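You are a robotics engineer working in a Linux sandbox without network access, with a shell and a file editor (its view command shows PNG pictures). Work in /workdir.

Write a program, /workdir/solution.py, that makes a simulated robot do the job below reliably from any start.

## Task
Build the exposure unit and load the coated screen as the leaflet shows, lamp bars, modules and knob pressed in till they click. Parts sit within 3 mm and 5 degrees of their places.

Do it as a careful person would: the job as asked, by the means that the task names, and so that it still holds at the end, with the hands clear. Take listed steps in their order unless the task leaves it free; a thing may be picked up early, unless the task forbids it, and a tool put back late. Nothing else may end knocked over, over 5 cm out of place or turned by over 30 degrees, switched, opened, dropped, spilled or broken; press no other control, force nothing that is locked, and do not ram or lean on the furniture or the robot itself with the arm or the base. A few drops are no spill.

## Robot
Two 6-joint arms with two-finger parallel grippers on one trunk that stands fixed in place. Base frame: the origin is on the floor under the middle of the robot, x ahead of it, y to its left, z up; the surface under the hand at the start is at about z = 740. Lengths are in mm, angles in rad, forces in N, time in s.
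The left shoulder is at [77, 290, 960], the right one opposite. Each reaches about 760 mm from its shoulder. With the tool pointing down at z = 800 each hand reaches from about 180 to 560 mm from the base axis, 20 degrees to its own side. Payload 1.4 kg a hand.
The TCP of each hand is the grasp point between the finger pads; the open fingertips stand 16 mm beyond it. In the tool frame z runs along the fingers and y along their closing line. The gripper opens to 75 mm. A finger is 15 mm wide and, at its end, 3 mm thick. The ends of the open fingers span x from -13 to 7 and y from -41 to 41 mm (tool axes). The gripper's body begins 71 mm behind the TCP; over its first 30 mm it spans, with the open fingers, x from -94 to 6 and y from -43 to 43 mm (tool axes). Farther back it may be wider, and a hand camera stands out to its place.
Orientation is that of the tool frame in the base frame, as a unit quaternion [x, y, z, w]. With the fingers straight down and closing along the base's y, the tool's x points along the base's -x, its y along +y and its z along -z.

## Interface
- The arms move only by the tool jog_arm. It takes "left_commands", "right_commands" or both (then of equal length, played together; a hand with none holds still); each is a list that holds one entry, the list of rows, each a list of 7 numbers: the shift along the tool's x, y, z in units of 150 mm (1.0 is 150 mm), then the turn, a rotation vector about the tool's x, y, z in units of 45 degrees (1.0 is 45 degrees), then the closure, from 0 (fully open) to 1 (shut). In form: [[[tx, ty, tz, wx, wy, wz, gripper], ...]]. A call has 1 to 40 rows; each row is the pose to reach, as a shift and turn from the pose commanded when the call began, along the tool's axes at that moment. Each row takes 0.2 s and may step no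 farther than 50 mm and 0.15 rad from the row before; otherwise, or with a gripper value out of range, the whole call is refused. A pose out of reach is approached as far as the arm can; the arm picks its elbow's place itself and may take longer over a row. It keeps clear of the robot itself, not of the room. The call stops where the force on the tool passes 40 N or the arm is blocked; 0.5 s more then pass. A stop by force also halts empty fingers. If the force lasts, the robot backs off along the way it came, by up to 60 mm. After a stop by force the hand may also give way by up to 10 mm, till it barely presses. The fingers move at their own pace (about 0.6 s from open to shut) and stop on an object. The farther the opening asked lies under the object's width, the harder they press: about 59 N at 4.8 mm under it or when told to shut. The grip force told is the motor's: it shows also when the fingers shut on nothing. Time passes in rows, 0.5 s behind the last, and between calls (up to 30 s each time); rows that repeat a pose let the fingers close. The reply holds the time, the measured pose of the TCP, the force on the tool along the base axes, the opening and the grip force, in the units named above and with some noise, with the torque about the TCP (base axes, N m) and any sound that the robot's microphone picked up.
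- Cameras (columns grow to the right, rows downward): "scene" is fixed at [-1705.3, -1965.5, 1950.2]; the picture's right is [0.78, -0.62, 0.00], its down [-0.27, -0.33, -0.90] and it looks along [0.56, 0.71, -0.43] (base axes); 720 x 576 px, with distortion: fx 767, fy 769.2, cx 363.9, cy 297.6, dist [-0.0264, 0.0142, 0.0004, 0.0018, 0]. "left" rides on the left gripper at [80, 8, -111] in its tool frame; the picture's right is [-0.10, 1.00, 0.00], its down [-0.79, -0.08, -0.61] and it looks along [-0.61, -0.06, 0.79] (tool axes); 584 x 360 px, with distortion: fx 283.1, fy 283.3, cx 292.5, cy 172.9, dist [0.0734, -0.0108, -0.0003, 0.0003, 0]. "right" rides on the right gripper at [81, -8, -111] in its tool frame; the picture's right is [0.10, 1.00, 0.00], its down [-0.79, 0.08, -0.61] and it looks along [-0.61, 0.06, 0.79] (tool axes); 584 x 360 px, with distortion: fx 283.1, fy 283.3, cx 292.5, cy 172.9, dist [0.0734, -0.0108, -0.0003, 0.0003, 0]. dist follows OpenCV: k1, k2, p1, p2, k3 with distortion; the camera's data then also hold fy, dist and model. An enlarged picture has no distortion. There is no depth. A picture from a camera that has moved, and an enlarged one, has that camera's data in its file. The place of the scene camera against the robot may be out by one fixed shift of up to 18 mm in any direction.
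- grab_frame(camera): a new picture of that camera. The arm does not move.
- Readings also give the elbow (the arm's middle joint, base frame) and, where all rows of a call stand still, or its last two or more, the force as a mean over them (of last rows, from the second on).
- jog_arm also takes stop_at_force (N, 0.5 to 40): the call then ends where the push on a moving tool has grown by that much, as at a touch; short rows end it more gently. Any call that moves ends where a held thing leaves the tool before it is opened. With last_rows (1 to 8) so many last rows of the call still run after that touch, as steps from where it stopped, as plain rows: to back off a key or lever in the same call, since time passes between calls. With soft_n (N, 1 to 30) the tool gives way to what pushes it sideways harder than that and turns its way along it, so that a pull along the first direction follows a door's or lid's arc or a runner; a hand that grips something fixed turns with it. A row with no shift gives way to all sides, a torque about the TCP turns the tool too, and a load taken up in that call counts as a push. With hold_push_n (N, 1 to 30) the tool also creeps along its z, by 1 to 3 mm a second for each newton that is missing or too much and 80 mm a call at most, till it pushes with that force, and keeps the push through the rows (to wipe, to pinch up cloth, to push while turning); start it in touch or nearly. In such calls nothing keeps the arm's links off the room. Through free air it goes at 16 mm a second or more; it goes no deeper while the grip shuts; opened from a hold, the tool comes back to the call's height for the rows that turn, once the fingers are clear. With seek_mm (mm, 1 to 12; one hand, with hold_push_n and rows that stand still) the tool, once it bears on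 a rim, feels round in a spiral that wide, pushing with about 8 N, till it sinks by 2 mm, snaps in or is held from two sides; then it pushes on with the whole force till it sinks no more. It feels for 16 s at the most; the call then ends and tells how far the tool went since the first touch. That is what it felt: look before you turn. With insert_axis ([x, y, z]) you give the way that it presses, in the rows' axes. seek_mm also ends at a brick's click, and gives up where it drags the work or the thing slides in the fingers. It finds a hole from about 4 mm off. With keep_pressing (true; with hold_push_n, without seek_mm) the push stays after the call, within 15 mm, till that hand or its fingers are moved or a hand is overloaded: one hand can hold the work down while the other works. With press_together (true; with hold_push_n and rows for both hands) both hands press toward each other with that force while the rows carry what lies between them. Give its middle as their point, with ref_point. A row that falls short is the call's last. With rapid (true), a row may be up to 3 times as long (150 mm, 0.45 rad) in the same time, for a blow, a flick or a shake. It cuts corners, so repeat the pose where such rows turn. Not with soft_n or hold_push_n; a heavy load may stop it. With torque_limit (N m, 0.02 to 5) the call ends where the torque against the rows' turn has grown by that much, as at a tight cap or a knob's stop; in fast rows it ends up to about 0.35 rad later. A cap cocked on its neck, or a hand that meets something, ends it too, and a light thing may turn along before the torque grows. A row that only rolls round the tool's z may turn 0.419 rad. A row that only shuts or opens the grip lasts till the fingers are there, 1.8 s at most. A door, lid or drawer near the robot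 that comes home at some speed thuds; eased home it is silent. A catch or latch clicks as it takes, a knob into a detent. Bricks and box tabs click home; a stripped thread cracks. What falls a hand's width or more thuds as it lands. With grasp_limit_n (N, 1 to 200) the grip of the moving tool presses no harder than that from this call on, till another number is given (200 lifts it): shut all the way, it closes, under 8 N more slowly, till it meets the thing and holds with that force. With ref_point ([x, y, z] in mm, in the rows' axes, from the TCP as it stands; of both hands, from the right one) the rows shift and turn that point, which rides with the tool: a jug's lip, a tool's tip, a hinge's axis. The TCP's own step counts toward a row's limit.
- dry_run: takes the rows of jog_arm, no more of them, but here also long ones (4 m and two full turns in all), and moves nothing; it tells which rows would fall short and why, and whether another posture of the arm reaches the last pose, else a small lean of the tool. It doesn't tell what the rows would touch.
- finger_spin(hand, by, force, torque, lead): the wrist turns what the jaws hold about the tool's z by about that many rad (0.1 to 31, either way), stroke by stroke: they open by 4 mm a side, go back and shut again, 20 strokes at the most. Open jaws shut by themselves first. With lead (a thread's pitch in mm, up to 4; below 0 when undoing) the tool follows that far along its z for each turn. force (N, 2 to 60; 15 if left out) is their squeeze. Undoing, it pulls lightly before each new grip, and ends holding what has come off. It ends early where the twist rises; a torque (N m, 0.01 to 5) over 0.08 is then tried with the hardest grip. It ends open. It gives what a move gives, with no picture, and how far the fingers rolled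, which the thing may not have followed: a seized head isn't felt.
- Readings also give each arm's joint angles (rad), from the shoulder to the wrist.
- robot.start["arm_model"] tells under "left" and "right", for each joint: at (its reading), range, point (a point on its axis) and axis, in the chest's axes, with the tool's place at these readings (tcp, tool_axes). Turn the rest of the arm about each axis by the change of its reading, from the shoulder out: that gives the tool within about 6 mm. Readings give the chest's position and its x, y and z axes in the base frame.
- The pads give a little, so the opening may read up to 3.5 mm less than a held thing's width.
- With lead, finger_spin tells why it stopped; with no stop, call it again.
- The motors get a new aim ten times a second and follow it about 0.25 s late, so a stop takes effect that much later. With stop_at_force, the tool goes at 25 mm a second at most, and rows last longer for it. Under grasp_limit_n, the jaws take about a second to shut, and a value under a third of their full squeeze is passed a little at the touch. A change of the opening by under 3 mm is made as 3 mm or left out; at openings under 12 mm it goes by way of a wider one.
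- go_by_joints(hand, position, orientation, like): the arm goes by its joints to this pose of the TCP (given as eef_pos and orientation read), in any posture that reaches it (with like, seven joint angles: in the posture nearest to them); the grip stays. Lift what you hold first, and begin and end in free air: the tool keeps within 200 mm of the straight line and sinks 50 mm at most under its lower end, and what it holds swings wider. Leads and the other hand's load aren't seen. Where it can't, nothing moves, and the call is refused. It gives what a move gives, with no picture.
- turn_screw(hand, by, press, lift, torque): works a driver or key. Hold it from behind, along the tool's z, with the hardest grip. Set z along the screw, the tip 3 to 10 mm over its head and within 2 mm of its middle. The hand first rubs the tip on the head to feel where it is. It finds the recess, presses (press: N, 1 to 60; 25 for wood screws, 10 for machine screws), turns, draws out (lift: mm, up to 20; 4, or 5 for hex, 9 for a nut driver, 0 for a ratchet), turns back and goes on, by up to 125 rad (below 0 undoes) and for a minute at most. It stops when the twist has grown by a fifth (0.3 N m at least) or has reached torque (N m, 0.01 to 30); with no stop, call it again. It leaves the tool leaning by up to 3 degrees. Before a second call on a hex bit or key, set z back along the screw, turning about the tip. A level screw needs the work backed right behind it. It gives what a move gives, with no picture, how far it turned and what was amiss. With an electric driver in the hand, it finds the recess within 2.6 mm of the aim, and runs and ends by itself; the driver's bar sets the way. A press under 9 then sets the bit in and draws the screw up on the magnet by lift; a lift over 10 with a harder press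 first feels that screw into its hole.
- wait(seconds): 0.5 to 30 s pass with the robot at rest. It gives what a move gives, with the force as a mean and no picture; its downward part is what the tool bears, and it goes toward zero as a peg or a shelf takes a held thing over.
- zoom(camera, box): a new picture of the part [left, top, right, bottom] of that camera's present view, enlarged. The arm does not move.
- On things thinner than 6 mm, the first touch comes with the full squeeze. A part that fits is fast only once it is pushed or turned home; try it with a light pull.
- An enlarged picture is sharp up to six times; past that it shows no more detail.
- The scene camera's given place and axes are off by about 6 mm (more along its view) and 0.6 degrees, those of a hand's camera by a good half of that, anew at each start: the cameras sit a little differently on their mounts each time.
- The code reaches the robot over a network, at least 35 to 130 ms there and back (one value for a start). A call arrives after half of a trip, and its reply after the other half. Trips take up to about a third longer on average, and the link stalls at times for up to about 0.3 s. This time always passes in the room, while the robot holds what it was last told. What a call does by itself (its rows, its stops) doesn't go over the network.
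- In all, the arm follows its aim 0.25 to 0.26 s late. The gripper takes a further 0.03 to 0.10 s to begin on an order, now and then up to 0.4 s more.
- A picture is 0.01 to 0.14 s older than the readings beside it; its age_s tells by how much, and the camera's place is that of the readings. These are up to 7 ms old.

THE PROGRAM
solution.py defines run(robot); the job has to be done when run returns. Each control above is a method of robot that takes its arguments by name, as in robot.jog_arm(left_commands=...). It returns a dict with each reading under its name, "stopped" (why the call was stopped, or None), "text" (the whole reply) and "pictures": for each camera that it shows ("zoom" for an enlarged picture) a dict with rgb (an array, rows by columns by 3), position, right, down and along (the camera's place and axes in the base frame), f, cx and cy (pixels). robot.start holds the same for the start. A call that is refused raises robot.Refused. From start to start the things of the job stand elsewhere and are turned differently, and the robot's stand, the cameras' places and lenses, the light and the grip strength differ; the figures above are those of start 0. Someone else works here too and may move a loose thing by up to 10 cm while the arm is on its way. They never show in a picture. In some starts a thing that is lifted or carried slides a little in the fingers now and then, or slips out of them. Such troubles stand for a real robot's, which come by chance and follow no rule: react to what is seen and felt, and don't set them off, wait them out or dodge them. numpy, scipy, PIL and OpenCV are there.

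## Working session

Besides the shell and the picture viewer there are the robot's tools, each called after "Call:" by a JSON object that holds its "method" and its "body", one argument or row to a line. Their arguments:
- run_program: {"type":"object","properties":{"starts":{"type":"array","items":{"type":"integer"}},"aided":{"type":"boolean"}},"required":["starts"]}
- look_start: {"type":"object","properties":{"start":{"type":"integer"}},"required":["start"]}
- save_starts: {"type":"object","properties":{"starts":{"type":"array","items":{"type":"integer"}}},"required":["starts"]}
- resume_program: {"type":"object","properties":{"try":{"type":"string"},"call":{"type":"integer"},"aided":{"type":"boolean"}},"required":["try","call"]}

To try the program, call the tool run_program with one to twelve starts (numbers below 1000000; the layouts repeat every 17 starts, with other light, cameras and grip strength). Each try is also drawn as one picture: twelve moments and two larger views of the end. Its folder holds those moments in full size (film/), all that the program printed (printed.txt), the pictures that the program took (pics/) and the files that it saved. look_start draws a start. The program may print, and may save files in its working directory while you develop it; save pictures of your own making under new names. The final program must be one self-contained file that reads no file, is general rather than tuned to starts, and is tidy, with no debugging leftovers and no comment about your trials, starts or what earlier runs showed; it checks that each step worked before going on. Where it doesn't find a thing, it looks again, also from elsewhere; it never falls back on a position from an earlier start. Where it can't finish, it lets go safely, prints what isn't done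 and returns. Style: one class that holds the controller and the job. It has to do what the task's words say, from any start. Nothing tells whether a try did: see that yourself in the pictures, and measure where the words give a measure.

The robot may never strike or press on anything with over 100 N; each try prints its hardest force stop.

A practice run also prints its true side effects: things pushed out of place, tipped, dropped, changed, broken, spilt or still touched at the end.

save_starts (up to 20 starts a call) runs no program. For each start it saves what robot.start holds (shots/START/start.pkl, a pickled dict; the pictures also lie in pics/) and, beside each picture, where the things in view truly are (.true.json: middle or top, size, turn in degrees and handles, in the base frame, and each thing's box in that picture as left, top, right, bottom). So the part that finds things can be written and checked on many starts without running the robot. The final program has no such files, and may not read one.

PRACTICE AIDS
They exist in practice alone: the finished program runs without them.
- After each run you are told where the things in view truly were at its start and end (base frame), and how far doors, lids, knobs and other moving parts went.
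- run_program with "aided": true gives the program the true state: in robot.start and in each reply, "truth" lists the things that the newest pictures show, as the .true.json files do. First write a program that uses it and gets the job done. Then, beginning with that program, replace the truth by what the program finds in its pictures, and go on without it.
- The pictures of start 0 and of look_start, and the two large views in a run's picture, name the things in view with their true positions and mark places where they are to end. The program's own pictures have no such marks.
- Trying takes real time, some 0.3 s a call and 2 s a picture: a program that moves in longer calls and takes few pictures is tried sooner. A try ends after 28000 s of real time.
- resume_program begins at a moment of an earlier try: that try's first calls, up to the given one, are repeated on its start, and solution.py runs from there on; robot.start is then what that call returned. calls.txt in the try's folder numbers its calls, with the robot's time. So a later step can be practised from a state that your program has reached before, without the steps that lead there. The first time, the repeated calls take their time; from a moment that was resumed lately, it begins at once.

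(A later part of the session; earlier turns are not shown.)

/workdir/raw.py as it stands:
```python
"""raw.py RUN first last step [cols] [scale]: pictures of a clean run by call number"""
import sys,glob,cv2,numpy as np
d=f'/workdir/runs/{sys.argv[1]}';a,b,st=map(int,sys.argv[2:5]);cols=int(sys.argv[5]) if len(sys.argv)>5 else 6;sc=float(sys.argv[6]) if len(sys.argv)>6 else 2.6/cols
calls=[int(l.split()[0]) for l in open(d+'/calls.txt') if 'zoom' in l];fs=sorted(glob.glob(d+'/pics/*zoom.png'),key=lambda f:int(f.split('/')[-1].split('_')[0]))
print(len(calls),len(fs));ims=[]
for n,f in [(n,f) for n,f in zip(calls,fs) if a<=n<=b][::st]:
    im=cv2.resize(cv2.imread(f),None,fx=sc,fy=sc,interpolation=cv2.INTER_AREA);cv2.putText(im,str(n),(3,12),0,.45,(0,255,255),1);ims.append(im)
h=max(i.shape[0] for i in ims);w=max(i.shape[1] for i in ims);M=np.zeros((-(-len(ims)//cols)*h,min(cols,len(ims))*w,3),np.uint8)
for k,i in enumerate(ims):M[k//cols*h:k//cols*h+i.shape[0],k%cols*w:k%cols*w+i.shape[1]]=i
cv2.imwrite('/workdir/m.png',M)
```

View /workdir/m.png

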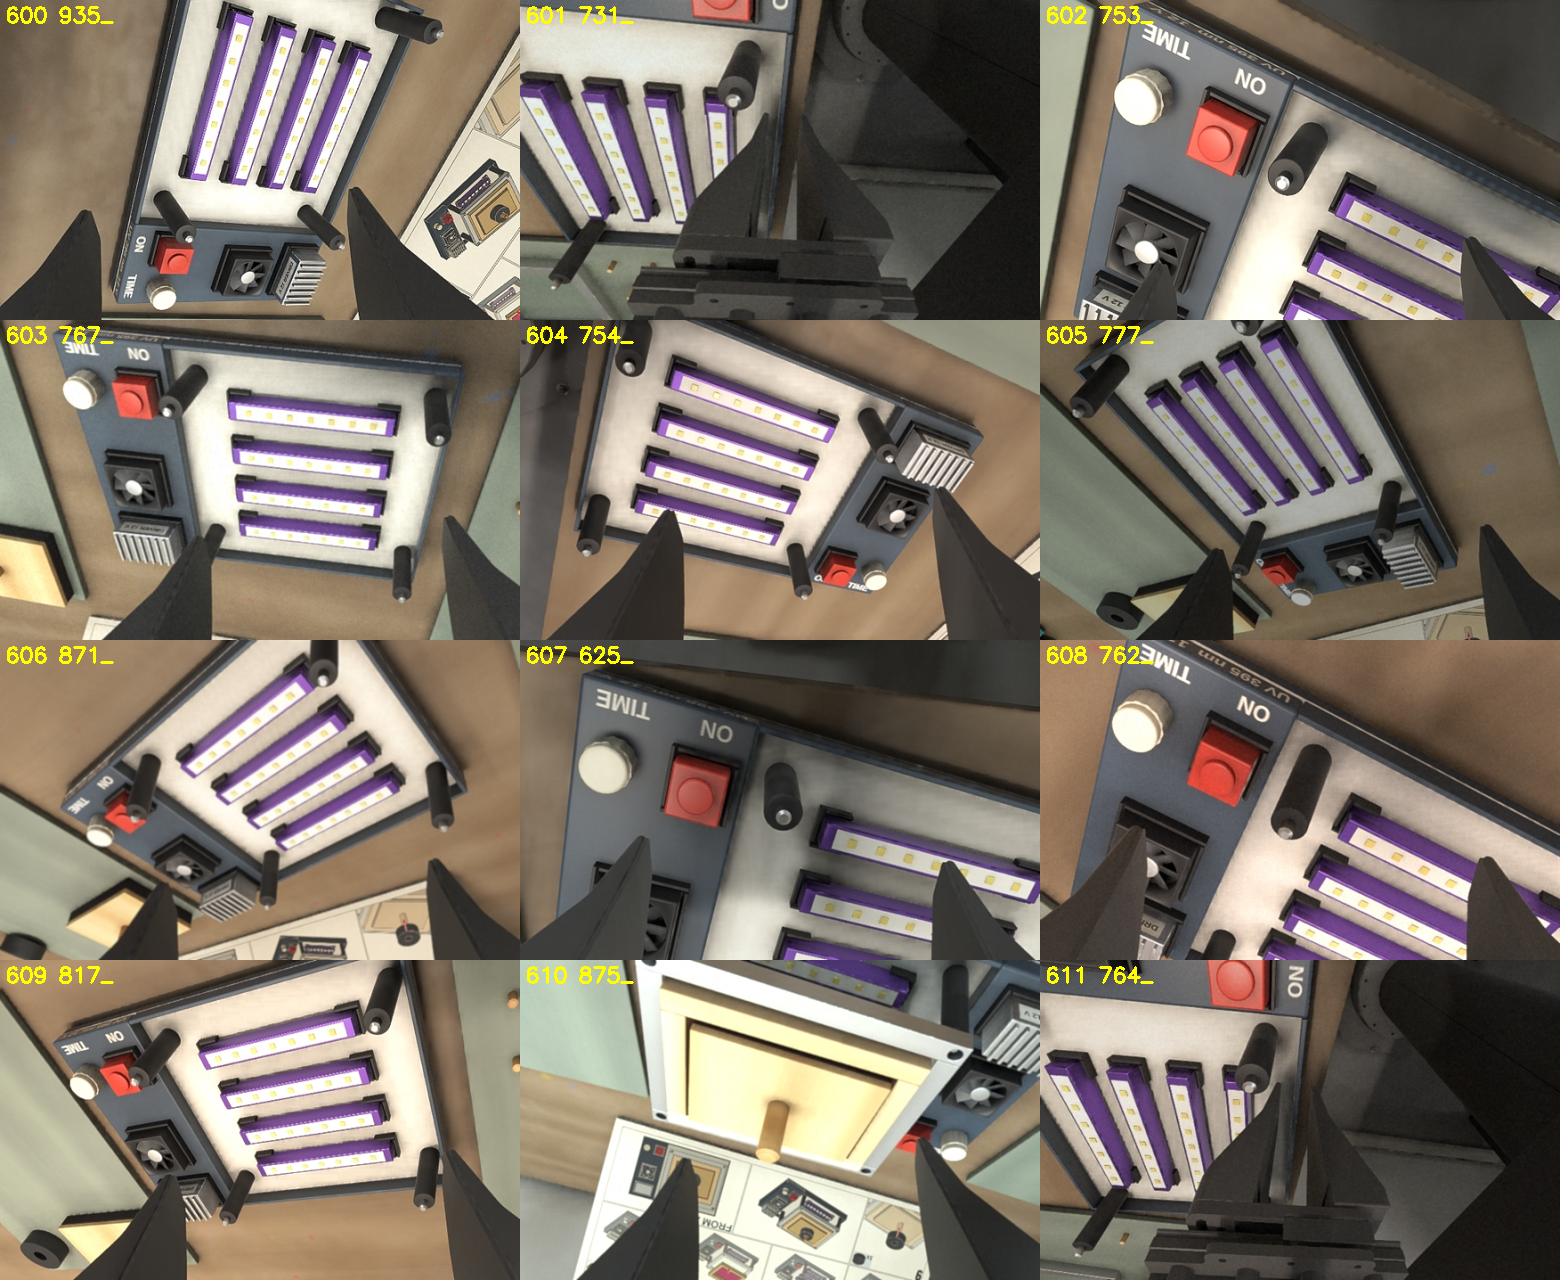

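View /workdir/m1.png

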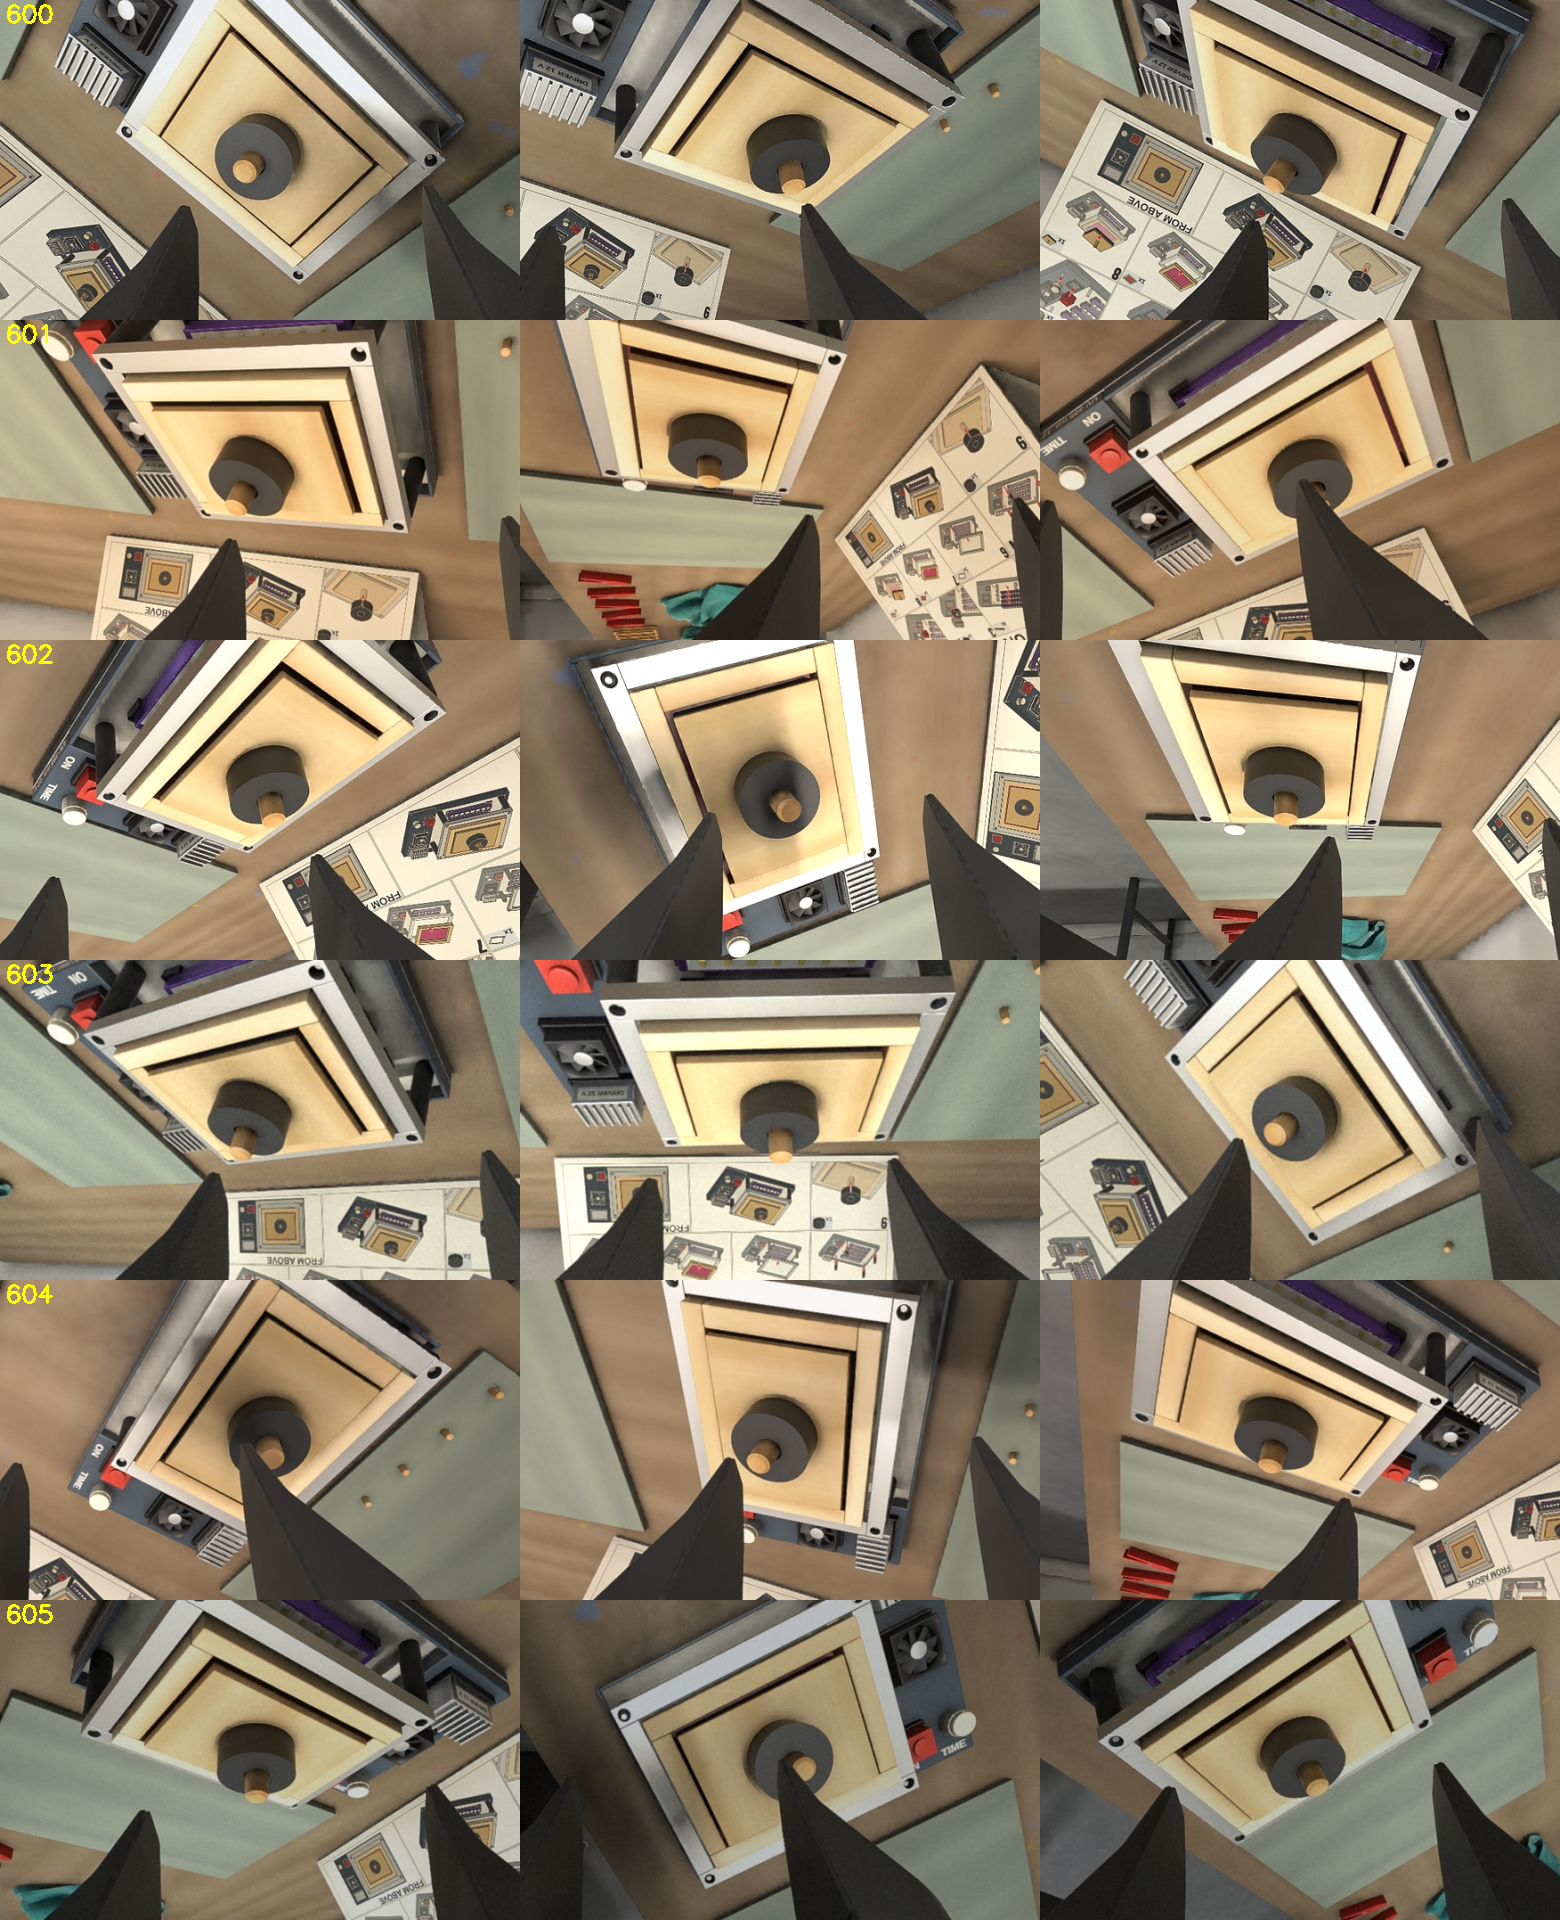

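View /workdir/m2.png

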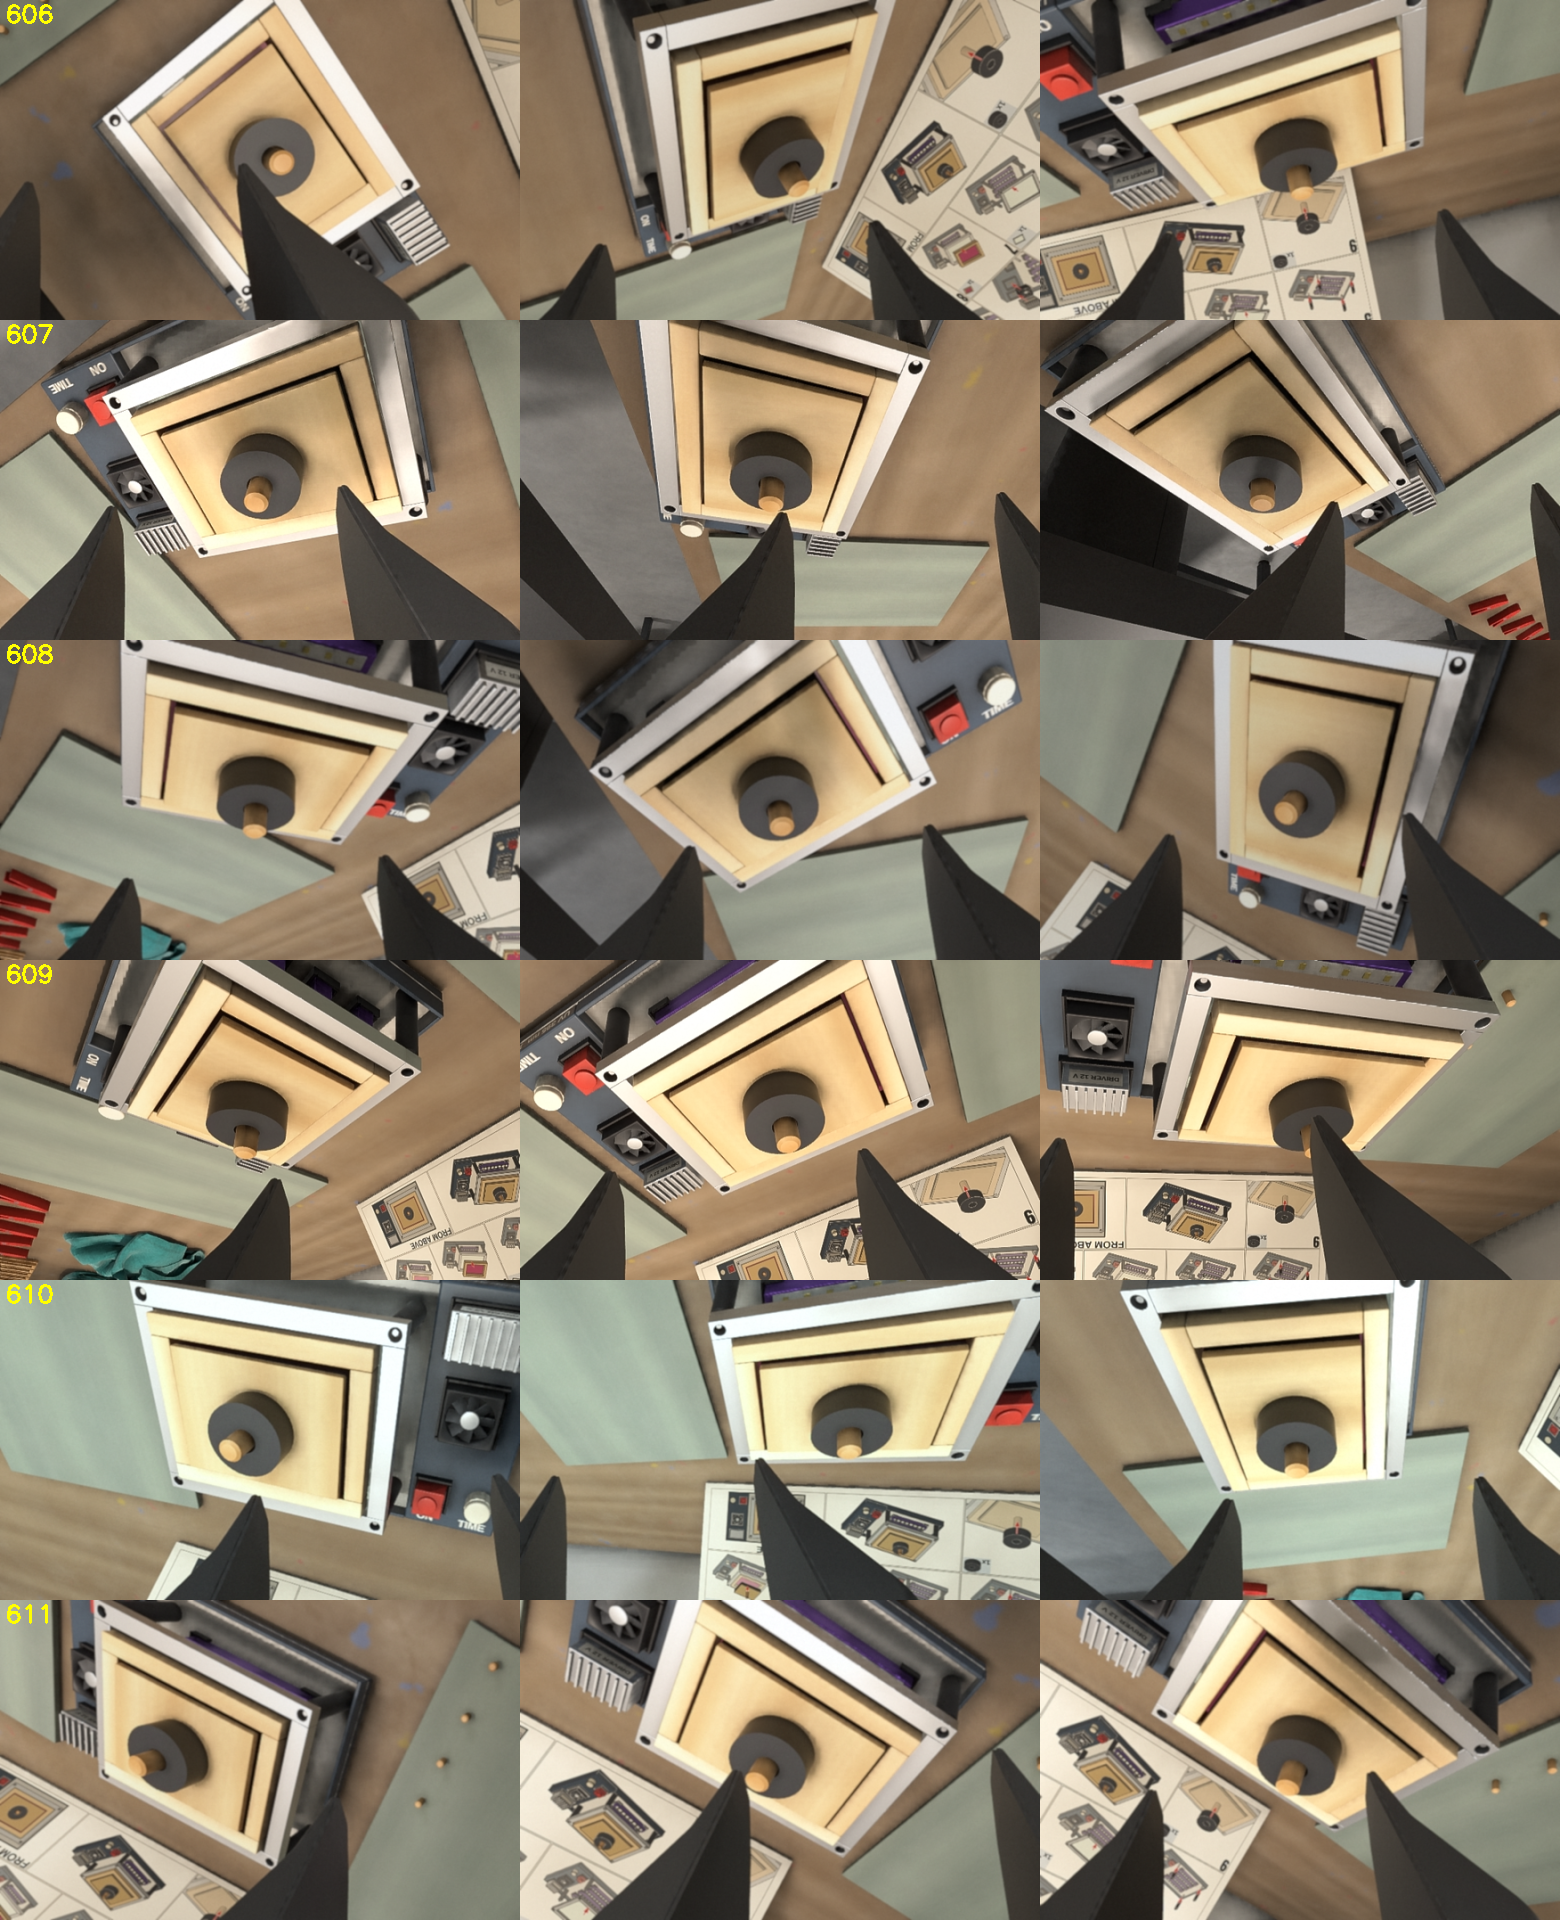

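```bash
cd /workdir; python3 raw.py 063_start611 765 900 6 4 0.6 2>&1 | tail -2
```

```text
289 289
```

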